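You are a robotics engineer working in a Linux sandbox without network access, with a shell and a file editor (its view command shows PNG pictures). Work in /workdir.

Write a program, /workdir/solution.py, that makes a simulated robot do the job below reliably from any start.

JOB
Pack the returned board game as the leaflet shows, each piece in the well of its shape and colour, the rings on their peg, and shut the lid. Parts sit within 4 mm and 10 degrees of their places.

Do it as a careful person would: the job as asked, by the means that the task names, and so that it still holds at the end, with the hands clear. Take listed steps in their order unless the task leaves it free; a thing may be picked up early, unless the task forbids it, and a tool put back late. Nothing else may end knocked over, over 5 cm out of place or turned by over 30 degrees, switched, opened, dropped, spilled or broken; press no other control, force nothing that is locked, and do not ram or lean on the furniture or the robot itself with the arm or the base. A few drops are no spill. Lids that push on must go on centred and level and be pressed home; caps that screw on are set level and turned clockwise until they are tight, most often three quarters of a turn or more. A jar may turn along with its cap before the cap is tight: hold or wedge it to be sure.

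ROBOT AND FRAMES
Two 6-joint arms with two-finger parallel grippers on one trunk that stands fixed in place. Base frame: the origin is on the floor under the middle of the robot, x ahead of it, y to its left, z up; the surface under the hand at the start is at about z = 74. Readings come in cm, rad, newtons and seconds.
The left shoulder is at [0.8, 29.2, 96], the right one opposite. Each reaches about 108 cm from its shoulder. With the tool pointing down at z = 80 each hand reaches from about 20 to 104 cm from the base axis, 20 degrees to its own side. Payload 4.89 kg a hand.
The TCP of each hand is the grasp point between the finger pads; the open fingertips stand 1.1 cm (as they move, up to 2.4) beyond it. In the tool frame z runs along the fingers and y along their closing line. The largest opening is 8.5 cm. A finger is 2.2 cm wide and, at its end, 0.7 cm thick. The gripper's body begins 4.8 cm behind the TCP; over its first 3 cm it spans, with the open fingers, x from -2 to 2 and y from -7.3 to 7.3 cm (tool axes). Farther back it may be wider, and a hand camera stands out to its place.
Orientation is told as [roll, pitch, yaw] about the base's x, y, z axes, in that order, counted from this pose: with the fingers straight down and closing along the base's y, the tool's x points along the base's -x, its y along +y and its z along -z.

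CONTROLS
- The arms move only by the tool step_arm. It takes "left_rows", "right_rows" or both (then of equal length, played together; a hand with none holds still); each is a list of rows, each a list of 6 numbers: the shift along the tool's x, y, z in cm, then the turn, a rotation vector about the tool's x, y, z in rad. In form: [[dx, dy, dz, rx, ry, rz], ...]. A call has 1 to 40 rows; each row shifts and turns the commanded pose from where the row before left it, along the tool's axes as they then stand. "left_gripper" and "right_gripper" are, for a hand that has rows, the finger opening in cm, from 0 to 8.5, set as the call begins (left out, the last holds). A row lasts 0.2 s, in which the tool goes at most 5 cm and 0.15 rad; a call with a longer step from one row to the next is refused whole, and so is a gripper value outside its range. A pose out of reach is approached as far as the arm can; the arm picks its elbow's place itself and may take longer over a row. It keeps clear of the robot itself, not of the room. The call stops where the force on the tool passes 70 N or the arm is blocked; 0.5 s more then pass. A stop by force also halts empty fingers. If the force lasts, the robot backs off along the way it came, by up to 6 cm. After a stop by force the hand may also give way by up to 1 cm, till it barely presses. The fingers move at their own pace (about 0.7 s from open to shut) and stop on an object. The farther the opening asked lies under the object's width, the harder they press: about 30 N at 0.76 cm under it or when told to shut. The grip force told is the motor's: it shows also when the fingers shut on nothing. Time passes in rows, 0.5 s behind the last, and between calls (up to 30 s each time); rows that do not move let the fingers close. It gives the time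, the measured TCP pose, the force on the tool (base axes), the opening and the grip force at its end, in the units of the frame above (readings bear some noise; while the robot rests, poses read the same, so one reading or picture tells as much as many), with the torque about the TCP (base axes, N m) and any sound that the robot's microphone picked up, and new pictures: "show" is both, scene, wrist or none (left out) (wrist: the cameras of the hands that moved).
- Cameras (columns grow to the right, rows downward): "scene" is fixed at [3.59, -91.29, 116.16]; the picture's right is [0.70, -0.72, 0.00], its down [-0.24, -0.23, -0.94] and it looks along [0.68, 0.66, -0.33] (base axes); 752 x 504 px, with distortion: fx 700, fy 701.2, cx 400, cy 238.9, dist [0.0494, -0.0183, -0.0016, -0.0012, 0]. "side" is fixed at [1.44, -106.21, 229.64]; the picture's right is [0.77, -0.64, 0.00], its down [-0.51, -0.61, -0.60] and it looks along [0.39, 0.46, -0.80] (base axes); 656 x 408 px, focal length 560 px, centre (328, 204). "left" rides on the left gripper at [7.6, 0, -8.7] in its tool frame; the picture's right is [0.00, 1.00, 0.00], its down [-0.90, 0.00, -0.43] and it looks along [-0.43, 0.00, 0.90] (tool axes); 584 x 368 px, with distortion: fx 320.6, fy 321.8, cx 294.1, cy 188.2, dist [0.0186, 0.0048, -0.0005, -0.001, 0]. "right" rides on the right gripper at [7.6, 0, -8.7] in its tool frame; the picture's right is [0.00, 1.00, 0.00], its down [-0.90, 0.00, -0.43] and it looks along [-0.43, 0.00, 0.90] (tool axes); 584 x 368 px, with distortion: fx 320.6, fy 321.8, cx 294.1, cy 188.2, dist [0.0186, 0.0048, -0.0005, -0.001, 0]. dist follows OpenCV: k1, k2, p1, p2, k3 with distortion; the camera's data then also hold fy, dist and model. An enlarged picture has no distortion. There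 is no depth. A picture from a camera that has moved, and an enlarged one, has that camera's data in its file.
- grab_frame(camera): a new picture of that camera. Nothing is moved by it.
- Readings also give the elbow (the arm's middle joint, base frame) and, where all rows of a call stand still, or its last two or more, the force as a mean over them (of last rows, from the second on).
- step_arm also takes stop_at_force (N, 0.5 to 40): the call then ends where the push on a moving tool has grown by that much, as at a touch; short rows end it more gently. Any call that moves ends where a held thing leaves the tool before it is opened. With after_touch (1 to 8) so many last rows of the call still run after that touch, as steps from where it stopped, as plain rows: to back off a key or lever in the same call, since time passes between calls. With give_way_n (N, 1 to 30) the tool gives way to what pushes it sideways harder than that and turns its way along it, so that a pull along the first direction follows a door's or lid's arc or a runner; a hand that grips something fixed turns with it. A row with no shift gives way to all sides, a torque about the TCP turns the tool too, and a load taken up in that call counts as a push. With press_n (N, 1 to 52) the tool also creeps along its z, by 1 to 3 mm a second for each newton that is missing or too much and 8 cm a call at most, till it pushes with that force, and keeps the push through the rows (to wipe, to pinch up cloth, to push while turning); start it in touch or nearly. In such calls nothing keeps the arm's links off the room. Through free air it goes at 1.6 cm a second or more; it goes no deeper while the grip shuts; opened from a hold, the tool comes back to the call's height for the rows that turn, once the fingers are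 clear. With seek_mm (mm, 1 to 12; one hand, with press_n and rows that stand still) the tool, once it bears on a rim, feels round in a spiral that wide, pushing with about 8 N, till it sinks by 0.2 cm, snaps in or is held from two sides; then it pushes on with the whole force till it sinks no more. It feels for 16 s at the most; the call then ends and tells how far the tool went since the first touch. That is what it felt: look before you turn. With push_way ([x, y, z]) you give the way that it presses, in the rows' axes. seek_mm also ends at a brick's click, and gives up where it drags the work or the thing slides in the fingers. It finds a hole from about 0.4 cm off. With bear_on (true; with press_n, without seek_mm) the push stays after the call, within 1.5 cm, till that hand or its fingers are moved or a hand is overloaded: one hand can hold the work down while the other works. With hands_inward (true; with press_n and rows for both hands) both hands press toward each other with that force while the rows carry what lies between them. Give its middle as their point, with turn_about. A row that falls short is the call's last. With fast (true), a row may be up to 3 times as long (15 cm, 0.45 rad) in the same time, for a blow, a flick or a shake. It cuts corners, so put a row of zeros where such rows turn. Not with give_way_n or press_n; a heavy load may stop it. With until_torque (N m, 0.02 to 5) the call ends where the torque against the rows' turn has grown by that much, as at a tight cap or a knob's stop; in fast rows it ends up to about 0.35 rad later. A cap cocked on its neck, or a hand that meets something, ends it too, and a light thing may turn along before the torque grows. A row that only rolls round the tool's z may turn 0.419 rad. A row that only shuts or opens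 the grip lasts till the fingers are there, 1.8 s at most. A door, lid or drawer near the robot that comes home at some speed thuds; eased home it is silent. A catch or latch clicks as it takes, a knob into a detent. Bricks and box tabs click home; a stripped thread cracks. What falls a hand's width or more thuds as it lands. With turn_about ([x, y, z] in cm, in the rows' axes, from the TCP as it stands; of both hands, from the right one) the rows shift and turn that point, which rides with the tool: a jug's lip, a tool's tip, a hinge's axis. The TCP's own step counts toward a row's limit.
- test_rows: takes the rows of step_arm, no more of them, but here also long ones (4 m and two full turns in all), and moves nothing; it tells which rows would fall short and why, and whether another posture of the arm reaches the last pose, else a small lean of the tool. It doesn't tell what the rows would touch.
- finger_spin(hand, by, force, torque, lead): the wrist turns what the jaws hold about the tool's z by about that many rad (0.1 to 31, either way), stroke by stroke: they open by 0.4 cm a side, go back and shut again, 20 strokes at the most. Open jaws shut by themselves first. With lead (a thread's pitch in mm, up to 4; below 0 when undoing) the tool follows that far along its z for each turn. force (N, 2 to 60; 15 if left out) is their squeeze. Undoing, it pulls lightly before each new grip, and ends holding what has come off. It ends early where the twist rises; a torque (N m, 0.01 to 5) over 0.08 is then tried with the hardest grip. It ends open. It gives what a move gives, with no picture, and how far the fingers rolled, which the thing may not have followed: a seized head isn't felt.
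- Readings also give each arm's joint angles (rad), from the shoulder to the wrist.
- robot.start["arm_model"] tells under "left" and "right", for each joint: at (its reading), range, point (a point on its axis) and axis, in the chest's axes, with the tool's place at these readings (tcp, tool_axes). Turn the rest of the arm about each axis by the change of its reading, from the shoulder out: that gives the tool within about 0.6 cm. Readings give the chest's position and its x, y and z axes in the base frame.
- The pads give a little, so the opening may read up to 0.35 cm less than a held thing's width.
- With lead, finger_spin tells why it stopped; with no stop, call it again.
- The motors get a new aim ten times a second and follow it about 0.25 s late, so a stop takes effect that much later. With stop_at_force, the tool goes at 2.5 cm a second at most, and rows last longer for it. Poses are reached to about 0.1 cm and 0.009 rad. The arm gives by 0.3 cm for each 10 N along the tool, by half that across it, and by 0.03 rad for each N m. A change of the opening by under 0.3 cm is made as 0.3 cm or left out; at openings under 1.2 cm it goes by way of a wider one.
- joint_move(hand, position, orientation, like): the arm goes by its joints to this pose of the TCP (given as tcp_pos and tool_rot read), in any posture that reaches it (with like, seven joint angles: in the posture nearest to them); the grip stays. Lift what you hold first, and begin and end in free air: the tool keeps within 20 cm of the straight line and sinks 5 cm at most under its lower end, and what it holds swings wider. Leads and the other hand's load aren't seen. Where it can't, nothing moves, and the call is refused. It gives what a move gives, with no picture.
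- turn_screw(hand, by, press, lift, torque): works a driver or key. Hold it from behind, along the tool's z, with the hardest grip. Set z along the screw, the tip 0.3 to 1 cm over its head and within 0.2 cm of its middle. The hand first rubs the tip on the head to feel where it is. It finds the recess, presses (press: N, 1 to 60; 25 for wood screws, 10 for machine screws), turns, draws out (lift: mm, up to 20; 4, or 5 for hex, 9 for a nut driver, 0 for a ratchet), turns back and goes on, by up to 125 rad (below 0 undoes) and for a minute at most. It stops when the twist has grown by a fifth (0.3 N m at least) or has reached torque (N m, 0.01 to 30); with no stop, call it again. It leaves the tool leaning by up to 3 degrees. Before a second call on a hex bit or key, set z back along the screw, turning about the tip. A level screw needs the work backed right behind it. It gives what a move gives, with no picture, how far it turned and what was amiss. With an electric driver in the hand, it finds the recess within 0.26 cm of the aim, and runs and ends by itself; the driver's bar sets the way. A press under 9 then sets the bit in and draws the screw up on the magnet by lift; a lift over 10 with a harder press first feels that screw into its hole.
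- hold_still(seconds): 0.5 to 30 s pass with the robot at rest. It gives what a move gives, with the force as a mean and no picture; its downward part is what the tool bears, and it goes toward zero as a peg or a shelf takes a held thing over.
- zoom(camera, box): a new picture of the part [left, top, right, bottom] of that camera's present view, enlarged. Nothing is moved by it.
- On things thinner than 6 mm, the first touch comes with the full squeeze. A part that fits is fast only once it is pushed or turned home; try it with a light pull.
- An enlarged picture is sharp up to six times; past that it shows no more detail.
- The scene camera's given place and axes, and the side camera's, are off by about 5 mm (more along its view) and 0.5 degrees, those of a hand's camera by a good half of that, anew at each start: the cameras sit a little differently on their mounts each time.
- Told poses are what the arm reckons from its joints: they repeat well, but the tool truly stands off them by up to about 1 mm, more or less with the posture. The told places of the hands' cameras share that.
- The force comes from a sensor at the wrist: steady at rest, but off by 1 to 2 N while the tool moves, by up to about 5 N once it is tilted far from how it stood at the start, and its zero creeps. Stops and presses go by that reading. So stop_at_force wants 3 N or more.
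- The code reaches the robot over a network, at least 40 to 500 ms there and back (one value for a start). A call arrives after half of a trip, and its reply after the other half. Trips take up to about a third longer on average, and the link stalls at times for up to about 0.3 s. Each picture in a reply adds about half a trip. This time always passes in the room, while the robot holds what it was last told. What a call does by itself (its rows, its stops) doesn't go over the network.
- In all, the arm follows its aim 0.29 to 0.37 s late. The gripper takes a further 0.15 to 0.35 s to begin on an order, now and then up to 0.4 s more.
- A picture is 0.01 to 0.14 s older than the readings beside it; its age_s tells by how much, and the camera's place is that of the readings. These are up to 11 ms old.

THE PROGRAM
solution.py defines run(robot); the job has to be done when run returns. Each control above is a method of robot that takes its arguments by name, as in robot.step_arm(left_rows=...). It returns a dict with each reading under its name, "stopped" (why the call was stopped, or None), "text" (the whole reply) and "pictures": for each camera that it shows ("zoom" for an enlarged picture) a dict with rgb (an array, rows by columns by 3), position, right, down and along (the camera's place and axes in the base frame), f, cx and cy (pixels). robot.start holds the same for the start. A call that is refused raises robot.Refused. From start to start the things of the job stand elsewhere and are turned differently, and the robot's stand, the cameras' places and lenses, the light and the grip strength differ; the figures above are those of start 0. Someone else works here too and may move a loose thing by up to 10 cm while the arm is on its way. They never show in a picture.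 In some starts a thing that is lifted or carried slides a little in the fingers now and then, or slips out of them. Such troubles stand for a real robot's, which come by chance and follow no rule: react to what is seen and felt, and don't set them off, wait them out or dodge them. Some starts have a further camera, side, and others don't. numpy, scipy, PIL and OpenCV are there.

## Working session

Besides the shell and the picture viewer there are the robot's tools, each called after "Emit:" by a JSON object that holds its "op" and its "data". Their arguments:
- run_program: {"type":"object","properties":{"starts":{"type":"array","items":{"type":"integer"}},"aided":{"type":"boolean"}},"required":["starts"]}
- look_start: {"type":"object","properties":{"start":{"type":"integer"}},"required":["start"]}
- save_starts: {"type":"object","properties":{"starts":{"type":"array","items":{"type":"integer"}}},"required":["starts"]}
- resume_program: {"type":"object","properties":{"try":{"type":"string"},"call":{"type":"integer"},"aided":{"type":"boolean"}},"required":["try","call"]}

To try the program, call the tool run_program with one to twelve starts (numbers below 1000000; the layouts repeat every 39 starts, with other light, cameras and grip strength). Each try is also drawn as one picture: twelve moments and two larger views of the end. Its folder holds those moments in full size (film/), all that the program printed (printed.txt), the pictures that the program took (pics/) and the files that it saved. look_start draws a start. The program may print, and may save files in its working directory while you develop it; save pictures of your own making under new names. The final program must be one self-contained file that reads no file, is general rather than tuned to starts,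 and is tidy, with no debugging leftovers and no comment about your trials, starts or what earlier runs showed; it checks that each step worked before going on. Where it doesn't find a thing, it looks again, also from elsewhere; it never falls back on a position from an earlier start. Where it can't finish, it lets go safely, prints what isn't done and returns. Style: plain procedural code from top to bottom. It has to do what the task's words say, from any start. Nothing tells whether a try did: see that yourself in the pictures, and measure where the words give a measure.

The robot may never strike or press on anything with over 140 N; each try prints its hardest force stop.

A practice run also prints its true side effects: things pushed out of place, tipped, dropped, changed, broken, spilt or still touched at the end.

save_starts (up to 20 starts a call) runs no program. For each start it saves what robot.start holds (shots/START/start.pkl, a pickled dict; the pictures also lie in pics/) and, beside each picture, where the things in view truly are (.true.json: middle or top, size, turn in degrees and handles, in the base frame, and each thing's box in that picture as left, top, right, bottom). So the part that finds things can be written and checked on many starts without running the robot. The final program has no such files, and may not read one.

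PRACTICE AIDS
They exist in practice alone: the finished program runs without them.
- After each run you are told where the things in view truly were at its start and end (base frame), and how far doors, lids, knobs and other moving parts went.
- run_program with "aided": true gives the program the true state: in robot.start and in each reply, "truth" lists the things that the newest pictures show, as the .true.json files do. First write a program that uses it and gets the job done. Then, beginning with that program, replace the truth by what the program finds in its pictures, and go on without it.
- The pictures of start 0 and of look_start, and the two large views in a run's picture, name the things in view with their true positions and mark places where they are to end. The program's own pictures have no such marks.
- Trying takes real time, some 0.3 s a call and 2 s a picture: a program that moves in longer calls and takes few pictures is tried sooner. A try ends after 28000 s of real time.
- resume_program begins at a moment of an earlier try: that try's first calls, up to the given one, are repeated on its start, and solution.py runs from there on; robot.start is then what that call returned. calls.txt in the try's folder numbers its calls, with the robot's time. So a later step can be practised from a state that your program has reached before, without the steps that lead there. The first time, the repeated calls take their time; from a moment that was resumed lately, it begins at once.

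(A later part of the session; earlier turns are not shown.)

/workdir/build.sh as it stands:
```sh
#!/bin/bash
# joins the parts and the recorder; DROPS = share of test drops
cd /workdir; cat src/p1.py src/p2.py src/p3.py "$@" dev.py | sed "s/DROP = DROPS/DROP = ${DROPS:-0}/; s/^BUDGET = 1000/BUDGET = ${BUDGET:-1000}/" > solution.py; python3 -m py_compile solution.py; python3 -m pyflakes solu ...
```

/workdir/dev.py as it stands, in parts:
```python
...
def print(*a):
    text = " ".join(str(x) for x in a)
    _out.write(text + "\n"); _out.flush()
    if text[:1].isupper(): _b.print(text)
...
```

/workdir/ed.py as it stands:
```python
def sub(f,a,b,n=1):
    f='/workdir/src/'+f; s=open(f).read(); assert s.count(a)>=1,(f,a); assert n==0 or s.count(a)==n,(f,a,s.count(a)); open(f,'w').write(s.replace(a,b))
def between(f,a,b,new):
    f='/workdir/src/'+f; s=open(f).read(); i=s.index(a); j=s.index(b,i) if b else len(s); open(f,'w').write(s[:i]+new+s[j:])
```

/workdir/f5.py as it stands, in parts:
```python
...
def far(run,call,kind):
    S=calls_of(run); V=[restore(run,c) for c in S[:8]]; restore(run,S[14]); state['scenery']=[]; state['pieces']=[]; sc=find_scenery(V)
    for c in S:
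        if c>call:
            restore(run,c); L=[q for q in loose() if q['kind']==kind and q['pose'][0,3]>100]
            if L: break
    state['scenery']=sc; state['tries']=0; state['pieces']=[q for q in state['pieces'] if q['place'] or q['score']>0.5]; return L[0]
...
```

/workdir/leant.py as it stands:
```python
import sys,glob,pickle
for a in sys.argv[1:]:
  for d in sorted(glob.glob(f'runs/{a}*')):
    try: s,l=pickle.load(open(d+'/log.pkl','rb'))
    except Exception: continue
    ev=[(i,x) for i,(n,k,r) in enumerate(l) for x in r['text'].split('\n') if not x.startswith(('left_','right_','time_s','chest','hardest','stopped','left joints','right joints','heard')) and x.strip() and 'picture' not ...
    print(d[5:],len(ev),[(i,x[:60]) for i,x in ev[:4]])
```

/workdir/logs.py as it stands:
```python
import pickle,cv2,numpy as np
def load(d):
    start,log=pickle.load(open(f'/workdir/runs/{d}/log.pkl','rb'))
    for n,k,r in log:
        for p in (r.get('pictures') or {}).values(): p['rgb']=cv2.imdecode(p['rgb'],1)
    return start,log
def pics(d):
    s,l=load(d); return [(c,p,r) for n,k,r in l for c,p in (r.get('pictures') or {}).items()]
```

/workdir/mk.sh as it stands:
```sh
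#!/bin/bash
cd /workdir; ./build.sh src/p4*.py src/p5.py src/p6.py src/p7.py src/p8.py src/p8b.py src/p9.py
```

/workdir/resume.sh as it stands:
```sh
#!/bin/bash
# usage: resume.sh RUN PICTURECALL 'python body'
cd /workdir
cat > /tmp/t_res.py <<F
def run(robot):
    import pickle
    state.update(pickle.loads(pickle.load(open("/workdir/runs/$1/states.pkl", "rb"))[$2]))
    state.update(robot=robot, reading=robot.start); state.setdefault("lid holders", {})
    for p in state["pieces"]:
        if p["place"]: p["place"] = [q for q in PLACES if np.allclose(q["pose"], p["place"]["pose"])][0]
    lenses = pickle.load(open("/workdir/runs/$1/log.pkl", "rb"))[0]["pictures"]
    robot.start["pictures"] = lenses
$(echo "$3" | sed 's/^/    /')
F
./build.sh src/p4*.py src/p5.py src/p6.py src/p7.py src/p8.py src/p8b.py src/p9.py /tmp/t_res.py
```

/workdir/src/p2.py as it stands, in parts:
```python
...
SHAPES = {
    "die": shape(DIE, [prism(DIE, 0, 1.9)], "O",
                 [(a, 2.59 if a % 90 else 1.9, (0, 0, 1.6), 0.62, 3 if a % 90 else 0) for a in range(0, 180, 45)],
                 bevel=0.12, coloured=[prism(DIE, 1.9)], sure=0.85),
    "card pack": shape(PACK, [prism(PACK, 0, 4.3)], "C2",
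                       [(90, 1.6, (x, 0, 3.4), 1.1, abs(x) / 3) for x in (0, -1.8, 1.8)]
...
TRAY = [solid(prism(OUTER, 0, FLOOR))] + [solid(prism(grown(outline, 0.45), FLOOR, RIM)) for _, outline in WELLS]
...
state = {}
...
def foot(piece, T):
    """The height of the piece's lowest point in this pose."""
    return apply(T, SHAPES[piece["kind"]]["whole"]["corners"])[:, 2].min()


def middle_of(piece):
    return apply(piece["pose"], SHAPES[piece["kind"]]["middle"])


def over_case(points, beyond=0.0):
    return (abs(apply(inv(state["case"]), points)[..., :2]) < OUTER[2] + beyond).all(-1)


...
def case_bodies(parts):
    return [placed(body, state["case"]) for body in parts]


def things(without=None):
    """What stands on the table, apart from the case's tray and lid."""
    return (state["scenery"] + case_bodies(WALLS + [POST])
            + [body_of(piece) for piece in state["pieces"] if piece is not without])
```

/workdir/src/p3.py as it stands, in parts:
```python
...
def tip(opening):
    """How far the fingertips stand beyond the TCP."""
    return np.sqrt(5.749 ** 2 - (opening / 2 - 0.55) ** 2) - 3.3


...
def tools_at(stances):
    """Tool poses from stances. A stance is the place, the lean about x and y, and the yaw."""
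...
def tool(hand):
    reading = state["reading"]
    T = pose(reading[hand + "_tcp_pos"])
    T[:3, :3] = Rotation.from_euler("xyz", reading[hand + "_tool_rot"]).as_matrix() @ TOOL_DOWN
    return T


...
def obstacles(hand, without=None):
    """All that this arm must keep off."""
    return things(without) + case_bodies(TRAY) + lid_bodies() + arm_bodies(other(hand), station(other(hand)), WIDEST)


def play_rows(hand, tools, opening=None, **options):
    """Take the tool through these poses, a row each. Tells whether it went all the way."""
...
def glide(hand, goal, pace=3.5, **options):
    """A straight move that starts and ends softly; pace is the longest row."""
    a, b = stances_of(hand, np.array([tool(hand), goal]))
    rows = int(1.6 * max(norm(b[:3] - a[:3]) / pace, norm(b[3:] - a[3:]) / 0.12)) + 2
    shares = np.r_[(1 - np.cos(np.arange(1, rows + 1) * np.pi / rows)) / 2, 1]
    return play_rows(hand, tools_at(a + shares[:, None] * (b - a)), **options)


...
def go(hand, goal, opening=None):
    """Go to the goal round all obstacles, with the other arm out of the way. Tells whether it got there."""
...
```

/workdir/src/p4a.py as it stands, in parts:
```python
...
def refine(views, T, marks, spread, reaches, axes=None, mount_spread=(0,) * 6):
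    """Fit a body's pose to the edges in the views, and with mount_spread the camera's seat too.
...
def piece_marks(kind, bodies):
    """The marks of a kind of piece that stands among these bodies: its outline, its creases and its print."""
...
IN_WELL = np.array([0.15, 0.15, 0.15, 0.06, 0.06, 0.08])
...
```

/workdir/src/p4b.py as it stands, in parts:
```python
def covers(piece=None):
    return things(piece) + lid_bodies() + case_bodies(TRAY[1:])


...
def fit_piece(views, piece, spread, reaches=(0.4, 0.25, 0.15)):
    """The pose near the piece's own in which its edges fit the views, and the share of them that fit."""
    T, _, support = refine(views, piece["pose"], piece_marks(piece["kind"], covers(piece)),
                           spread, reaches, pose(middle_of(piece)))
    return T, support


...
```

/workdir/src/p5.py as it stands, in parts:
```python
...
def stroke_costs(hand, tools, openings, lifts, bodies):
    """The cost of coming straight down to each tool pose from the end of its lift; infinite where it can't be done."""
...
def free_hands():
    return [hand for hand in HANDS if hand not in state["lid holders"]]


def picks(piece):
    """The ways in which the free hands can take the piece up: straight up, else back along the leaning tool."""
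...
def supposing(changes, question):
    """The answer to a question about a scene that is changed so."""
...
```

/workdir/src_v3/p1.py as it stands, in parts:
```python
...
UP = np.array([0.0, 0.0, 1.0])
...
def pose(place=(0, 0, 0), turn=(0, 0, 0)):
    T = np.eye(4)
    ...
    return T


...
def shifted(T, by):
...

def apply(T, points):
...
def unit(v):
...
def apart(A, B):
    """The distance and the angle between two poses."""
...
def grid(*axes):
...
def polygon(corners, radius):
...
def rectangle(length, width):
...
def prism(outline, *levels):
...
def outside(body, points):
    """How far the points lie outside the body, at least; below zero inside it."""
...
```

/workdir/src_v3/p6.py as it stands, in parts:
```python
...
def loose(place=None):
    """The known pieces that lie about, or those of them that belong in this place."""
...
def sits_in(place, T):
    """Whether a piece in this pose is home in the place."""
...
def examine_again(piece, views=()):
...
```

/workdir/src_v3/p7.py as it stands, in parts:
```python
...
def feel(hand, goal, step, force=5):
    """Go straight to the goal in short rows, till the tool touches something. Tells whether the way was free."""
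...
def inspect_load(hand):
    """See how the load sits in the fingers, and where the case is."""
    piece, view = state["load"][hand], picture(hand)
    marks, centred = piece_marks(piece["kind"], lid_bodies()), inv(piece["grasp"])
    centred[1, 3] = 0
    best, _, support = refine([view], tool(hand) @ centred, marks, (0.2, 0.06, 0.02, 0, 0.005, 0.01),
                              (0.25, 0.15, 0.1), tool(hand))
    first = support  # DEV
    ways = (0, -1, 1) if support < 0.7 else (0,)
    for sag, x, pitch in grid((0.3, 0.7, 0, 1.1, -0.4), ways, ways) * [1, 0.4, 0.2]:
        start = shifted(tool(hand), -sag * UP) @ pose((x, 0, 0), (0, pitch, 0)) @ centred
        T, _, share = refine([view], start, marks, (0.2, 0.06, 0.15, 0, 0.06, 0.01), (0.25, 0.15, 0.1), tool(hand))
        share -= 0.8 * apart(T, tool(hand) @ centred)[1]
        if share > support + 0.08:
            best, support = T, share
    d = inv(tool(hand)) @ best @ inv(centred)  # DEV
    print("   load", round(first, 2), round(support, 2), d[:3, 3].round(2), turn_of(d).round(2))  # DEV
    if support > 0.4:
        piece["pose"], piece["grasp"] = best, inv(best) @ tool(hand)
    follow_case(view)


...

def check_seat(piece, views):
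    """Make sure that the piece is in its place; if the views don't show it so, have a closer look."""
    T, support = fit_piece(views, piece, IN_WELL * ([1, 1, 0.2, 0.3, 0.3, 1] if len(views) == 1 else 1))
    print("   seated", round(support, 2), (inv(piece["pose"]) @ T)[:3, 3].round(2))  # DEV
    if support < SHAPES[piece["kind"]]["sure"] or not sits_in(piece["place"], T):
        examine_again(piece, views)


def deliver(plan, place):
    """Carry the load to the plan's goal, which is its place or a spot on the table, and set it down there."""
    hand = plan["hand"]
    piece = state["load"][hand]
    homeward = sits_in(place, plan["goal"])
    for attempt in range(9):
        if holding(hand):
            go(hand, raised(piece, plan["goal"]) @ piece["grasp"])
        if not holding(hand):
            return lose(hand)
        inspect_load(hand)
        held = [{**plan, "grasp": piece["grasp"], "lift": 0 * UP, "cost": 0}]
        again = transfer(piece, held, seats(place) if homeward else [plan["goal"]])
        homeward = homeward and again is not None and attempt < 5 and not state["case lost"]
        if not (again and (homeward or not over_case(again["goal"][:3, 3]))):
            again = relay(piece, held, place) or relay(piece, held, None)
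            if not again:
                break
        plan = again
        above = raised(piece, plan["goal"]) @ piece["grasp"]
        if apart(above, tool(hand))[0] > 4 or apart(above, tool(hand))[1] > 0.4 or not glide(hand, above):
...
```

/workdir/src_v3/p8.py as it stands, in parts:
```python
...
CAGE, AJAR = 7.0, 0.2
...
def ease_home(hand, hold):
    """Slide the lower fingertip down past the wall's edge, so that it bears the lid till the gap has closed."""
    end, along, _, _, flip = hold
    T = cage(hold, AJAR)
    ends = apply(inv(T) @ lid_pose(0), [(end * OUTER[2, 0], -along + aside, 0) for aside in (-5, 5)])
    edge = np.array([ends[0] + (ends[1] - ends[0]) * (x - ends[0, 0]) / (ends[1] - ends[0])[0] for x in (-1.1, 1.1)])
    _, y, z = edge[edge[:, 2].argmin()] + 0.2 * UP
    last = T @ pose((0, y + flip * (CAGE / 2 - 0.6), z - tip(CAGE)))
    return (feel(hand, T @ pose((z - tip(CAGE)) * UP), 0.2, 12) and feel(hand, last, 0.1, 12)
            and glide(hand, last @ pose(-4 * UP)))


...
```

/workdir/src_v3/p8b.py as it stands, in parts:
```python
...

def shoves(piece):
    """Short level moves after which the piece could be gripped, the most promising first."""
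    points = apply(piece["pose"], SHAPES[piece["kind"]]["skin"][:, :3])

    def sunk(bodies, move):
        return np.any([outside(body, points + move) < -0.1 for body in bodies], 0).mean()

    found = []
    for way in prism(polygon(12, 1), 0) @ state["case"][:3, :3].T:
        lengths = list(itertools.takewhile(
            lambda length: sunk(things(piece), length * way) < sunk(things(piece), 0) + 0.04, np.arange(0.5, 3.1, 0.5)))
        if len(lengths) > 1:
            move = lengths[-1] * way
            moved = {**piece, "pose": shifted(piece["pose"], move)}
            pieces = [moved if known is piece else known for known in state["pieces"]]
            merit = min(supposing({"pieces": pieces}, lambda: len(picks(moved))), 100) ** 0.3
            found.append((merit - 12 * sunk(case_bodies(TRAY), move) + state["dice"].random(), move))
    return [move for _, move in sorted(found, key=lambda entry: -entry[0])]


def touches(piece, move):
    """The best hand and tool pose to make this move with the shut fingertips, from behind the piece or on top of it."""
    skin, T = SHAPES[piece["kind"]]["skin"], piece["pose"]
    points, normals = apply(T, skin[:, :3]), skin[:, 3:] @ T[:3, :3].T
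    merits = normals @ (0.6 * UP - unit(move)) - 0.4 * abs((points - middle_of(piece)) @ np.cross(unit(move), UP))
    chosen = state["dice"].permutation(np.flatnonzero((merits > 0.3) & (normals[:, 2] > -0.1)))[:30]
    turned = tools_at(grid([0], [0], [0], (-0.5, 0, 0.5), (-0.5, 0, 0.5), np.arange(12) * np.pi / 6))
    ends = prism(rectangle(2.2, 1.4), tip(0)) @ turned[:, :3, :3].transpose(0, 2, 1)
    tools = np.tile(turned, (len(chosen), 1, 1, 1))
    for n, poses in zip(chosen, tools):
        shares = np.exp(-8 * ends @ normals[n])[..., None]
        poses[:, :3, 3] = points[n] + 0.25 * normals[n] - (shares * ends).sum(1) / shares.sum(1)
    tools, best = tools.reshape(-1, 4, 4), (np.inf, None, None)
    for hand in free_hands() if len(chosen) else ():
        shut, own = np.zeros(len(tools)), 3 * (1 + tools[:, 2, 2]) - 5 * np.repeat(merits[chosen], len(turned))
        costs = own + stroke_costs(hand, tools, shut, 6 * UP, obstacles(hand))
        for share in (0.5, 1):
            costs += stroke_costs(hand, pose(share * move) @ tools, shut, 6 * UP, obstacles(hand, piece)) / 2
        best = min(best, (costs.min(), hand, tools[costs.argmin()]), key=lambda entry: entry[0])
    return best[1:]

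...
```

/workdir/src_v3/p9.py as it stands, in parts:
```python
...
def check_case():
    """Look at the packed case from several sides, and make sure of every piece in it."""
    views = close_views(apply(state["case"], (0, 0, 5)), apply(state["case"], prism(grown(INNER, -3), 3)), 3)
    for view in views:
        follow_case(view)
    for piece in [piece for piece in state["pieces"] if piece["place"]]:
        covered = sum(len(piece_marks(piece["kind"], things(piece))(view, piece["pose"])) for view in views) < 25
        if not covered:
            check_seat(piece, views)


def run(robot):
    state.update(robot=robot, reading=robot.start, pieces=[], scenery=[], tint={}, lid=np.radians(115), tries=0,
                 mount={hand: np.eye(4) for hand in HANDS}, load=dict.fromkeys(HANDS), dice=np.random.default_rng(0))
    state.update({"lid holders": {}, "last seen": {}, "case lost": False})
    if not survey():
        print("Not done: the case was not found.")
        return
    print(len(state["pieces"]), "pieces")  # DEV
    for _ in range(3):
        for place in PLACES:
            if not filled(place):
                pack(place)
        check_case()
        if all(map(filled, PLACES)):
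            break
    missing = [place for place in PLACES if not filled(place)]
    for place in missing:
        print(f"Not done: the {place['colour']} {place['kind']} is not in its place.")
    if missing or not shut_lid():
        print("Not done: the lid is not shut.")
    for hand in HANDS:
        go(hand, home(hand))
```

```bash
cd /workdir && python3 - <<'E'
import glob,re
rows=[]
for f in sorted(glob.glob('runs/017*/dev.txt')):
    L=open(f).read().splitlines(); head=''; contact=False
    for i,l in enumerate(L):
        if re.match(r'(white|purple|teal|red|blue|green|yellow|black|orange) ',l): head=' '.join(l.split()[1:-1]); 
        if l.startswith('   take'): contact=False
        if l.startswith('   down'): contact=True
        if l.startswith('   load'):
            w=[float(x) for x in re.findall(r'-?\d+\.?\d*',l)]
            if w[1]>w[0]+0.01:
                nxt=[x for x in L[i:i+14] if x.startswith(('   down','   relayed','The'))][:1]
                rows.append((w[0],f"{f[9:16]:8}{head:11}{'C' if contact else ' '} {w[0]:.2f} {w[1]:.2f} x{w[2]:+.2f} z{w[4]:+.2f} p{w[6]:+.2f} -> "+(nxt[0][-20:] if nxt else '')))
for _,r in sorted(rows): print(r)
E
```

```text
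start18 ring         0.19 0.32 x-0.14 z+0.39 p+0.05 ->  [-0.02  0.02 -0.68]
start21 ring         0.22 0.31 x+0.06 z-0.44 p-0.02 -> [62.  16.  74.1] 1.0
start23 island       0.43 0.97 x-0.02 z+0.51 p+0.01 ->  [-0.03 -0.   -0.02]
start11 card pack    0.45 0.68 x+0.21 z+0.70 p+0.07 ->  [ 0.03 -0.06  0.01]
start33 ring       C 0.45 0.86 x-0.33 z+0.30 p+0.06 ->  [-0.02  0.01  1.52]
start22 sand timer   0.58 0.79 x+0.16 z+0.30 p+0.00 -> [ 72. -28.  74.] 1.0
start38 island       0.58 0.91 x-0.06 z+0.11 p-0.04 -> ed [62. 18. 74.] 1.0
start17 die          0.59 0.90 x-0.06 z+0.19 p-0.03 -> [78.  24.  73.8] 1.0
start35 boat         0.59 0.87 x+0.03 z+0.30 p-0.01 -> [58.  26.  73.9] 1.0
start38 card pack    0.59 0.95 x-0.14 z+0.57 p+0.02 ->  [ 0.04 -0.02 -0.04]
start22 card pack    0.60 0.89 x+0.15 z+0.34 p-0.01 ->  [ 0.01  0.02 -0.01]
start11 island       0.63 0.89 x-0.13 z+0.22 p-0.03 ->  [-0.01 -0.02 -0.13]
start17 beacon       0.64 0.77 x-0.19 z+0.23 p+0.02 ->  [-0.01  0.06  0.15]
start17 sand timer   0.64 0.74 x-0.10 z+0.18 p+0.01 ->  [ 0.07 -0.06 -0.16]
start30 die        C 0.65 0.96 x-0.53 z+0.59 p+0.01 ->  [-0.04 -0.1   0.05]
start38 card pack    0.65 0.93 x-0.09 z+0.42 p+0.01 -> [66.  18.  73.9] 1.0
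start33 beacon       0.66 0.76 x-0.19 z+0.25 p+0.01 ->  7  [0.05 0.01 0.51]
start22 boat         0.67 1.01 x-0.23 z+0.37 p+0.04 ->  [ 0.03  0.05 -0.03]
start38 die          0.67 0.93 x-0.37 z+0.75 p+0.06 ->  [ 0.04 -0.08 -0.52]
start11 card pack    0.70 0.78 x+0.19 z+0.16 p-0.07 ->  [ 0.03 -0.06  0.01]
start30 die        C 0.70 0.83 x+0.14 z+0.39 p-0.21 -> [64.  14.1 73.9] 1.0
start30 die          0.71 0.89 x-0.14 z+0.26 p+0.02 ->  [ 0.04 -0.01  0.63]
start0/ ring       C 0.72 0.86 x-0.09 z+0.11 p+0.00 ->  [-0.01 -0.03 -0.06]
start17 island       0.74 0.83 x-0.09 z+0.14 p+0.01 ->  [ 0.03  0.06 -0.13]
start22 die          0.74 0.92 x+0.08 z-0.05 p-0.02 ->  [ 0.   -0.05 -0.03]
start0/ ring         0.75 0.91 x+0.08 z-0.03 p-0.03 ->  7  [0.04 0.02 2.55]
start11 beacon       0.75 0.90 x-0.17 z+0.19 p+0.01 ->  [ 0.03  0.01 -0.06]
start11 die          0.75 0.92 x+0.06 z+0.00 p-0.05 ->  [-0.01  0.04  0.04]
start30 die          0.75 0.92 x+0.02 z-0.12 p-0.04 ->  [ 0.04 -0.01  0.63]
start11 ring         0.77 0.87 x+0.06 z-0.07 p+0.00 ->  3  [0.01 0.05 1.1 ]
start24 die          0.77 0.87 x-0.01 z+0.17 p-0.04 -> [84.  24.1 73.9] 1.0
start11 island       0.78 0.89 x+0.03 z+0.03 p-0.03 ->  [-0.01 -0.02 -0.13]
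start18 die          0.78 0.92 x-0.07 z+0.09 p-0.03 ->  [-0.04 -0.01  0.47]
start18 die        C 0.78 0.99 x-0.07 z+0.10 p-0.03 ->  [-0.08 -0.    0.49]
start24 boat         0.79 0.89 x-0.05 z+0.17 p+0.01 ->  [-0.01 -0.03 -0.19]
start35 ring       C 0.80 0.98 x-0.05 z+0.01 p+0.03 ->  [-0.1   0.02  1.66]
start17 die          0.82 0.99 x+0.09 z-0.15 p-0.00 ->  11 [0.06 0.07 0.  ]
start22 ring         0.82 0.93 x+0.07 z-0.10 p-0.01 ->  [ 0.02 -0.03  1.57]
start23 island       0.82 0.98 x-0.06 z+0.14 p+0.00 ->  [ 0.03  0.01 -0.13]
start30 boat         0.82 0.95 x-0.08 z+0.16 p-0.00 ->  [-0.01 -0.02 -0.13]
start30 island       0.82 0.91 x-0.06 z+0.09 p+0.01 ->  [ 0.01  0.01 -0.07]
start35 die          0.82 1.06 x-0.01 z+0.20 p-0.03 ->  [ 0.01 -0.04 -0.19]
start38 die          0.82 1.06 x-0.04 z+0.15 p-0.03 ->  [ 0.03  0.03 -0.12]
start22 boat         0.83 0.93 x-0.12 z+0.29 p+0.03 ->  [-0.01 -0.08 -0.06]
start23 ring         0.83 0.92 x+0.03 z-0.09 p+0.00 ->  [-0.08  0.02  0.09]
start23 ring         0.83 0.95 x+0.09 z-0.09 p+0.00 ->  [-0.01  0.03  2.56]
start38 die          0.83 0.94 x+0.02 z+0.19 p-0.05 ->  [ 0.04 -0.08 -0.52]
start21 ring         0.84 0.92 x+0.04 z-0.05 p-0.02 ->  [-0.01 -0.09  0.04]
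start11 ring         0.85 0.94 x+0.05 z-0.05 p-0.01 ->  [-0.06  0.02  0.03]
start18 ring         0.85 0.93 x+0.02 z-0.06 p+0.00 ->  [-0.   -0.01  0.06]
start30 island       0.85 0.96 x-0.10 z+0.10 p+0.01 ->  [ 0.01 -0.01 -0.08]
start35 die          0.85 0.93 x+0.04 z+0.03 p-0.03 ->  [-0.02 -0.04  0.01]
start35 ring         0.85 0.94 x+0.07 z-0.21 p+0.01 ->  [-0.08 -0.    0.19]
start35 ring       C 0.85 0.99 x-0.03 z+0.08 p+0.02 ->  [-0.05 -0.05  1.66]
start0/ die          0.86 1.00 x-0.19 z+0.13 p+0.04 ->  [ 0.03 -0.03 -0.08]
start22 die          0.86 0.99 x+0.10 z+0.21 p+0.00 -> [74.  20.  73.8] 1.0
start24 die          0.86 1.01 x+0.04 z+0.13 p-0.03 ->  [ 0.03 -0.06 -0.11]
start24 ring         0.86 0.96 x-0.05 z-0.03 p+0.04 -> [ 58. -22.  74.] 1.0
start33 ring         0.86 1.01 x+0.07 z-0.23 p+0.01 ->  [-0.01  0.04  1.67]
start35 ring         0.86 0.99 x+0.06 z-0.23 p+0.02 ->  [ 0.03 -0.    1.88]
start17 die          0.87 1.00 x+0.13 z-0.03 p-0.04 ->  [-0.01 -0.04  0.06]
start18 die          0.87 0.99 x-0.19 z+0.11 p+0.03 ->  [ 0.05  0.1  -0.17]
start18 die          0.87 1.08 x+0.00 z+0.17 p-0.03 ->  [-0.04 -0.01  0.47]
start22 die          0.87 1.01 x-0.05 z+0.12 p-0.02 ->  [ 0.   -0.05 -0.03]
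start22 die          0.87 1.08 x-0.05 z+0.12 p-0.03 ->  [ 0.02 -0.04 -0.13]
start18 ring         0.88 0.96 x+0.02 z-0.09 p+0.00 ->  [-0.05  0.06  0.08]
start23 ring         0.88 0.96 x+0.03 z-0.08 p+0.00 ->  [ 0.02 -0.04  0.08]
start33 die          0.88 1.08 x-0.12 z+0.15 p-0.02 ->  [ 0.07  0.02 -0.13]
start38 ring         0.88 0.96 x+0.01 z-0.05 p-0.01 ->  18 [0.02 0.03 0.05]
start38 ring         0.88 1.02 x+0.10 z-0.23 p+0.02 -> 
start17 die          0.89 1.00 x+0.01 z+0.20 p-0.04 ->  11 [0.06 0.07 0.  ]
start18 die          0.89 1.01 x+0.02 z+0.11 p-0.01 ->  [ 0.05  0.1  -0.17]
start18 die        C 0.89 1.09 x+0.09 z-0.13 p+0.02 ->  [-0.08 -0.    0.49]
start23 die          0.89 1.08 x-0.05 z+0.15 p-0.03 ->  [ 0.02 -0.03 -0.12]
start24 island       0.89 1.00 x-0.08 z+0.10 p+0.00 ->  [-0.02 -0.03 -0.08]
start23 die          0.91 1.00 x-0.04 z+0.15 p-0.02 ->  [-0.05 -0.01 -0.24]
start30 die          0.91 1.00 x-0.03 z-0.19 p+0.09 ->  [ 0.02 -0.03  0.89]
start23 die          0.92 1.06 x+0.02 z+0.10 p-0.00 ->  [-0.05 -0.01 -0.24]
start30 die          0.92 1.07 x-0.01 z+0.19 p-0.03 ->  8  [0.03 0.02 0.41]
start30 ring         0.92 1.00 x+0.07 z-0.05 p-0.00 ->  18 [0.1  0.07 0.03]
start22 boat         0.95 1.03 x-0.01 z+0.15 p+0.00 ->  [-0.    0.04 -0.13]
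start24 die          0.95 1.09 x-0.05 z+0.17 p-0.03 ->  [ 0.03 -0.03 -0.15]
start30 die        C 0.97 1.07 x+0.07 z-0.10 p-0.01 ->  [ 0.01 -0.05 -0.05]
start21 die          0.99 1.07 x+0.06 z+0.07 p-0.03 ->  [-0.04 -0.   -0.03]
```

```bash
cd /workdir && cat > e5.py <<'E'
from ed import *
between('p7.py','''    first = support  # DEV
    ways = (0, -1, 1) if support < 0.7 else (0,)''','''    d = inv(tool(hand)) @ best @ inv(centred)  # DEV''','''    unmoved, ways = support, (0, -1, 1) if support < 0.7 else (0,)
    for sag, x, pitch in grid((0.3, 0.7, 0, 1.1, -0.4), ways, ways) * [1, 0.4, 0.2]:
        start = shifted(tool(hand), -sag * UP) @ pose((x, 0, 0), (0, pitch, 0)) @ centred
        T, _, share = refine([view], start, marks, (0.2, 0.06, 0.15, 0, 0.06, 0.01), (0.25, 0.15, 0.1), tool(hand))
        shift, turn = apart(inv(T) @ tool(hand), inv(centred))
        if share - 0.8 * turn > max(support, unmoved + (0.08 if shift > 0.33 else 0.25)):
            best, support = T, share - 0.8 * turn
''')
sub('p7.py','round(first, 2), round(support, 2), d[:3, 3]','round(unmoved, 2), round(support, 2), d[:3, 3]')
between('p7.py','def check_seat(piece, views):','def deliver(plan, place):','''def check_seat(piece, views):
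    """Make sure that the piece is in its place; if the views don't show it clearly, have a closer look."""
    T, support = fit_piece(views, piece, IN_WELL * ([1, 1, 0.2, 0.3, 0.3, 1] if len(views) == 1 else 1))
    print("   seated", round(support, 2), (inv(piece["pose"]) @ T)[:3, 3].round(2), piece["kind"])  # DEV
    support *= sits_in(piece["place"], T)
    if support < SHAPES[piece["kind"]]["sure"] and not examine_again(piece, views) and support > 0.4:
        print("   kept")  # DEV
        state["pieces"].append({**piece, "pose": state["case"] @ piece["place"]["pose"]})


''')
sub('p7.py','''        held = [{**plan, "grasp": piece["grasp"], "lift": 0 * UP, "cost": 0}]
''','''        held = [{**plan, "grasp": grasp, "lift": 0 * UP, "cost": cost}
                for grasp, cost in ((piece["grasp"], 0), (plan["grasp"], 9)) if apart(grasp, piece["grasp"])[0] < 0.4]
''')
between('p9.py','''    for piece in [piece for piece in state["pieces"] if piece["place"]]:''','def run(robot):','''    for piece in [piece for piece in state["pieces"] if piece["place"]]:
        covered = any(norm(middle_of(known) - middle_of(piece) - UP) < 0.5 for known in state["pieces"])
        if not covered and sum(len(piece_marks(piece["kind"], covers(piece))(view, piece["pose"])) for view in views) > 25:
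            check_seat(piece, views)


''')
sub('p8.py','''edge[edge[:, 2].argmin()] + 0.2 * UP''','''edge[edge[:, 2].argmin()] + 0.5 * UP''')
between('p8b.py','def shoves(piece):','ZZZ' ,'') if 0 else None
s=open('src/p8b.py').read(); i=s.index('def shoves(piece):')
s=s[:i]+'''def shoves(piece):
    """Short level moves after which the piece could be gripped, the most promising first."""
    points, inside = apply(piece["pose"], SHAPES[piece["kind"]]["skin"][:, :3]), over_case(middle_of(piece))

    def sunk(bodies, move):
        return np.any([outside(body, points + move) < -0.1 for body in bodies], 0).mean()

    found = []
    for way in prism(polygon(12, 1), 0) @ state["case"][:3, :3].T:
        lengths = list(itertools.takewhile(lambda length: sunk(things(piece), length * way) < sunk(things(piece), 0) + 0.04,
                                           np.arange(0.5, 3.1 if inside else 6.1, 0.5)))
        if len(lengths) > 1 and outside(state["top"], middle_of(piece) + lengths[-1] * way) < -3:
            move = lengths[-1] * way
            moved = {**piece, "pose": shifted(piece["pose"], move)}
            pieces = [moved if known is piece else known for known in state["pieces"]]
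            merit = sum(min(supposing({"pieces": pieces, "lid": lid}, lambda: len(picks(moved))), 100) ** 0.3
                        for lid in ([state["lid"]] if inside else [state["lid"], AJAR]))
            if merit or inside:
                found.append((merit - 12 * sunk(case_bodies(TRAY), move) + state["dice"].random(), move))
    return [move for _, move in sorted(found, key=lambda entry: -entry[0])]


def touches(piece, move):
    """The best way to make this move with the shut fingertips: its cost, hand and tool pose, and whether from on top."""
    skin, T = SHAPES[piece["kind"]]["skin"], piece["pose"]
    points, normals = apply(T, skin[:, :3]), skin[:, 3:] @ T[:3, :3].T
    aside, height = abs((points - middle_of(piece)) @ np.cross(unit(move), UP)), points[:, 2] - foot(piece, T)
    on_top, behind = normals[:, 2] > 0.85, (normals @ unit(move) < -0.6) & (normals[:, 2] > -0.1)
    chosen = state["dice"].permutation(np.flatnonzero((on_top | behind) & (aside < 1.3) & (height < 3)))[:30]
    leans = np.vstack([[0, 0], polygon(8, 0.45), polygon(16, 0.85)])
    turned = tools_at([[0, 0, 0, *lean, yaw] for lean in leans for yaw in np.arange(12) * np.pi / 6])
    ends = prism(rectangle(2.2, 1.4), tip(0)) @ turned[:, :3, :3].transpose(0, 2, 1)
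    tools = np.tile(turned, (len(chosen), 1, 1, 1))
    for n, poses in zip(chosen, tools):
        shares = np.exp(-8 * ends @ normals[n])[..., None]
        poses[:, :3, 3] = points[n] + 0.25 * normals[n] - (shares * ends).sum(1) / shares.sum(1)
    tools, chosen, best = tools.reshape(-1, 4, 4), np.repeat(chosen, len(turned)), (np.inf, None, None, None)
    for hand in free_hands() if len(chosen) else ():
        costs = (3 * on_top + 2 * aside + 0.6 * height)[chosen] + 3 * (1 + tools[:, 2, 2])
        for share in (0, 0.5, 1):
            live = costs < np.inf
            costs[live] += stroke_costs(hand, pose(share * move) @ tools[live], np.zeros(live.sum()), 6 * UP,
                                        obstacles(hand, piece if share else None)) / 2
        n = costs.argmin()
        best = min(best, (costs[n], hand, tools[n], on_top[chosen[n]]), key=lambda entry: entry[0])
    return best


def nudge(place):
    """Push or draw a piece that can't be gripped where it lies to a spot where it can."""
    for piece in loose(place):
        for move in shoves(piece)[:5]:
            _, hand, T, on_top = touches(piece, move)
            if hand and go(hand, shifted(T, 6 * UP), 0):
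                free = feel(hand, shifted(T, 1.5 * UP), 0.5) and feel(hand, shifted(T, -0.9 * on_top * UP), 0.15, 4)
                T = tool(hand)
                push = {"stop_at_force": 6} if free else {"press_n": 4, "push_way": (-T[2, :3]).tolist()}
                play_rows(hand, [shifted(T, share * move) for share in np.linspace(0.07, 1.05, 15)], **push)
                print("   nudge", hand, on_top, free, (move @ state["case"][:3, :3]).round(1), ((tool(hand) - T)[:3, 3] @ state["case"][:3, :3]).round(1), str(state["reading"]["stopped"])[:40])  # DEV
                glide(hand, shifted(tool(hand), 6 * UP), 2)
                examine_again(piece)
                return True
    return False


'''
open('src/p8b.py','w').write(s)
E
python3 e5.py && ./mk.sh && cat > f6.py <<'E'
exec(open('f5.py').read().split("\nif __name__")[0])
for run,call,kind in (('017_start23',320,'island'),('017_start11',385,'island'),('017_start18',417,'beacon')):
    p=far(run,call,kind); t=time.time(); M=shoves(p); print(run,len(M),round(time.time()-t,1))
    for m in M[:5]:
        t=time.time(); c,h,T,top=touches(p,m)
        print('   ',m.round(1),round(c,1),h,top,None if T is None else ((apply(T,(0,0,tip(0)))-p['pose'][:3,3]).round(1),T[:3,2].round(2),T[:3,0].round(2)),round(time.time()-t,1),flush=True)
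E
export OMP_NUM_THREADS=1; python3 f6.py
```

```text
python3.13: can't open file '/workdir/f6.py': [Errno 2] No such file or directory
```

```bash
cd /workdir && python3 -m pyflakes solution.py; cat > f6.py <<'E'
exec(open('f5.py').read().split("\nif __name__")[0])
for run,call,kind in (('017_start23',320,'island'),('017_start11',385,'island'),('017_start18',417,'beacon')):
    p=far(run,call,kind); t=time.time(); M=shoves(p); print(run,len(M),round(time.time()-t,1))
    for m in M[:5]:
        t=time.time(); c,h,T,top=touches(p,m)
        print('   ',m.round(1),round(c,1),h,top,None if T is None else ((apply(T,(0,0,tip(0)))-p['pose'][:3,3]).round(1),T[:3,2].round(2),T[:3,0].round(2)),round(time.time()-t,1),flush=True)
E
export OMP_NUM_THREADS=1; python3 f6.py
```

```text
   stack 0.85 [113.  -43.5] [113.5 -43.4] 0.06
017_start23 4 2.0
    [-3.3  5.   0. ] inf None None None 0.3
    [-0.4  6.   0. ] inf None None None 0.3
    [-5.4  2.7  0. ] 6.1 right True (array([ 0.1, -0.3,  2.9]), array([ 0.75, -0.  , -0.66]), array([ 0.33, -0.87,  0.38])) 0.3
    [-6.  -0.4  0. ] 5.9 right True (array([-0.4, -0.4,  2.9]), array([ 0.75, -0.  , -0.66]), array([ 0.33, -0.87,  0.38])) 0.3
   stack 0.8 [114. -59.] [118.5 -58.4] 0.06
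017_start11 12 2.4
    [-1.5 -5.8  0. ] inf None None None 0.6
    [-4.2 -4.3  0. ] inf None None None 0.6
    [-5.8 -1.6  0. ] inf None None None 0.5
    [ 4.3 -4.2  0. ] inf None None None 0.6
    [ 1.6 -5.8  0. ] inf None None None 0.6
   stack 0.84 [113.  -48.5] [113.5 -48.4] 0.06
017_start18 5 2.3
    [-5.5  2.4  0. ] inf None None None 0.3
    [-3.6  4.8  0. ] inf None None None 0.3
    [-6.  -0.7  0. ] inf None None None 0.3
    [-0.7  6.   0. ] inf None None None 0.3
    [2.4 5.5 0. ] inf None None None 0.3
python3.13: No module named pyflakes
```

```bash
cd /workdir && sed -i 's/; python3 -m pyflakes solution.py 2>\/dev\/null//' build.sh && ./resume.sh 017_start23 308 'state["scenery"] = state["scenery"][:1] + [placed(solid(b), pose((113.5,-43.4,74), 0.055*UP)) for b in stack(0.3)]
state["pieces"] = [p for p in state["pieces"] if p["place"] or p["score"] > 0.5]
print([(p["kind"], bool(p["place"])) for p in state["pieces"]])
p = min(state["pieces"], key=lambda p: norm(middle_of(p)[:2] - tool("left")[:2, 3]))
pack(PLACES[14])
print("Filled", filled(PLACES[14]))
print("Shut", shut_lid())'; grep -n "picture at call 30[0-9]" -A3 runs/017_start23/dev.txt | tail -8; cp solution.py /tmp/sol_resume.py
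```

```text
228-   load 0.87 0.87 [ 0.01  0.01 -0.01] [-0. -0. -0.]
229-   case 123 0.67 [0. 0.] 0.67
230-   entry [ 0.04 -0.03  1.14]
--
232:  [picture at call 308, t 780.1]
233-   case 173 0.85 [ 0.01 -0.02] 0.85
234-   seated 1.04 [-0.01 -0.06 -0.01]
235-green island 780.1
```

Emit:
{"op": "resume_program", "data": {"try": "017_start23", "call": 309}}

```text
start 23: the program ran to its end; ended at 1064 s after 72 calls; force stops 0; side effects: none; picture: runs/018_start23/film.png
truly, at the start (base frame, cm): wooden game case middle [80.8, -0.6, 76.2], turned -86.0 degrees; purple card pack middle [65.6, 34.5, 76.1], turned 50.0 degrees; teal card pack middle [69.9, -32.0, 76.1], turned -19.0 degrees; white die middle [71.4, 54.8, 74.9], turned 180.0 degrees; white die middle [78.9, 26.4, 74.9], turned 179.0 degrees; red boat middle [85.5, 38.9, 75.3], turned 91.0 degrees; blue boat middle [75.8, -23.2, 75.3], turned -98.0 degrees; green boat middle [66.1, 21.9, 75.3], turned -120.0 degrees; yellow boat middle [96.5, -42.0, 75.3], turned 84.0 degrees; island tile middle [59.9, 14.1, 74.9], turned 139.0 degrees; island tile middle [110.1, -24.0, 74.9], turned -144.0 degrees; island tile middle [74.1, 31.9, 74.9], turned 83.0 degrees; life ring middle [59.6, 21.8, 74.5], turned 79.0 degrees; life ring middle [87.5, 28.8, 74.5], turned -42.0 degrees; life ring middle [82.7, -45.8, 74.5], turned -27.0 degrees; sand timer middle [69.6, -25.8, 76.2], turned 132.0 degrees
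truly, at the end (base frame, cm): wooden game case middle [80.8, -0.6, 76.2], turned -86.0 degrees; purple card pack middle [72.8, 10.0, 76.7], turned 93.0 degrees; teal card pack middle [73.5, 1.2, 76.7], turned -86.0 degrees; white die middle [74.3, -12.5, 75.5], turned -177.0 degrees; white die middle [73.9, -6.7, 75.5], turned -176.0 degrees; red boat middle [77.9, 10.8, 75.9], turned -86.0 degrees; blue boat middle [78.4, 3.0, 75.9], turned -86.0 degrees; green boat middle [78.9, -4.6, 75.9], turned -86.0 degrees; yellow boat middle [79.4, -12.3, 75.9], turned -86.0 degrees; island tile middle [82.8, 11.4, 75.5], turned 154.0 degrees; island tile middle [83.7, -1.8, 75.5], turned -26.0 degrees; island tile middle [83.3, 4.8, 75.5], turned 94.0 degrees; life ring middle [85.5, -11.9, 76.1], turned 82.0 degrees; life ring middle [85.5, -11.9, 77.1], turned -38.0 degrees; life ring middle [85.6, -12.0, 75.1], turned -24.0 degrees; sand timer middle [84.0, -6.8, 76.8], turned 154.0 degrees
Filled True
Shut True
Took 230 s real, 72 calls
```

```bash
cd /workdir; grep -v "picture at\|   case" runs/018_start23/dev.txt | cut -c1-170; python3 leant.py 018 | tail -5
```

```text
[('island', True), ('island', True), ('card pack', True), ('beacon', False), ('boat', True), ('ring', True), ('beacon', False), ('card pack', True), ('boat', True), ('boa
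green island 780.1
   no plan [(array([110., -24.]), np.float64(0.75))]
   behind 1 279 (0, None, None)
   examine island green 2 0.81 [25.4 27.6  0.9] 0
   examine island green 2 0.81 [25.4 27.5  0.9] 0
   no plan [(array([110., -24.]), np.float64(0.81))]
   nudge right True False [-3.  -5.2  0. ] [-3.1 -5.4 -0. ] None
   examine island green 2 0.8 [22.3 22.3  0.9] 0
   examine island green 4 0.91 [22.2 22.4  0.9] 0
   no plan [(array([104., -21.]), np.float64(0.91))]
   aside [] []
   nudge right True False [ 3.  -5.2  0. ] [ 3.2 -5.5  0. ] None
   examine island green 3 0.88 [25.4 16.9  0.9] 0
   examine island green 5 0.9 [25.4 16.9  0.9] 0
   fit 0.94 True 0.0
   take right [ 99.2 -24.8] 0.9 0.02 0.0 16 3.2
   load 1.0 1.0 [-0.03  0.02  0.  ] [-0.  0. -0.]
   load 0.96 0.96 [ 0.01  0.05 -0.  ] [-0.  0.  0.]
   entry [ 0.01 -0.01  1.09]
   down stopped in row 11 [-0.03 -0.01  0.  ]
   seated 1.05 [-0.01 -0.02 -0.  ] island
Filled True
   lid left [-1.   19.5   0.96  0.35 -1.  ]
   ajar 0.62 0.24
  <call 67: ['heard: thud']>
   gap 0.14736939860696907
Shut True
Took 230 s real, 72 calls
018_start23 0 []
```

```bash
cd /workdir && tail -12 runs/018_start23/calls.txt; cat calls.py; python3 calls.py 018_start23 63 70 | cut -c1-220; grep "picture at" runs/018_start23/dev.txt | tail -2
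```

```text
370 1012.1 s step_arm
371 1019.7 s step_arm
372 1022.7 s step_arm
373 1039.0 s step_arm
374 1040.0 s step_arm
375 1041.7 s step_arm
376 1049.1 s step_arm
377 1050.7 s step_arm
378 1053.3 s step_arm
379 1056.4 s step_arm
380 1062.4 s step_arm
381 1064.4 s step_arm
import sys
from logs import *
s,l=load(sys.argv[1])
for i in range(int(sys.argv[2]),min(len(l),int(sys.argv[3]))):
    n,k,r=l[i]; h='left' if 'left_rows' in k else 'right'
    print(i,r.get('time_s'),h,len(k.get(h+'_rows',[])),r[h+'_tcp_pos'],r[h+'_tool_rot'],'F',r[h+'_wrist_force'],r[h+'_opening'],r[h+'_gripper_force'],str(r['stopped'])[:70],[x for x in r['text'].split('\n') if 'heard' in x])
63 1039.0 left 38 [71.87, 13.51, 82.67] [-0.958, -0.024, 0.396] F [0.1, -2.7, -2.7] 7.03 0.3 None []
64 1040.0 left 1 [71.87, 13.51, 82.67] [-0.958, -0.024, 0.396] F [0.3, -2.6, -3.0] 7.03 0.6 None []
65 1041.7 left 2 [71.86, 13.3, 82.48] [-0.962, -0.028, 0.394] F [0.2, 0.7, -3.7] 7.08 2.5 None []
66 1049.1 left 33 [71.22, 14.92, 79.81] [-0.965, -0.028, 0.401] F [2.4, -5.1, 0.8] 7.12 0.1 None []
67 1050.7 left 4 [69.98, 18.05, 82.01] [-0.956, -0.024, 0.396] F [0.2, -2.4, -1.9] 7.03 0.1 None ['heard: thud']
68 1053.3 left 8 [69.16, 13.21, 86.49] [-0.563, 0.078, 0.322] F [0.4, -1.1, -0.5] 0.0 31.6 None []
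69 1056.4 left 11 [72.71, -1.19, 87.56] [-0.003, 0.004, -0.004] F [-0.6, -0.5, 0.6] 0.0 31.7 None []
  [picture at call 59, t 1003.8]
  [picture at call 64, t 1040.0]
```

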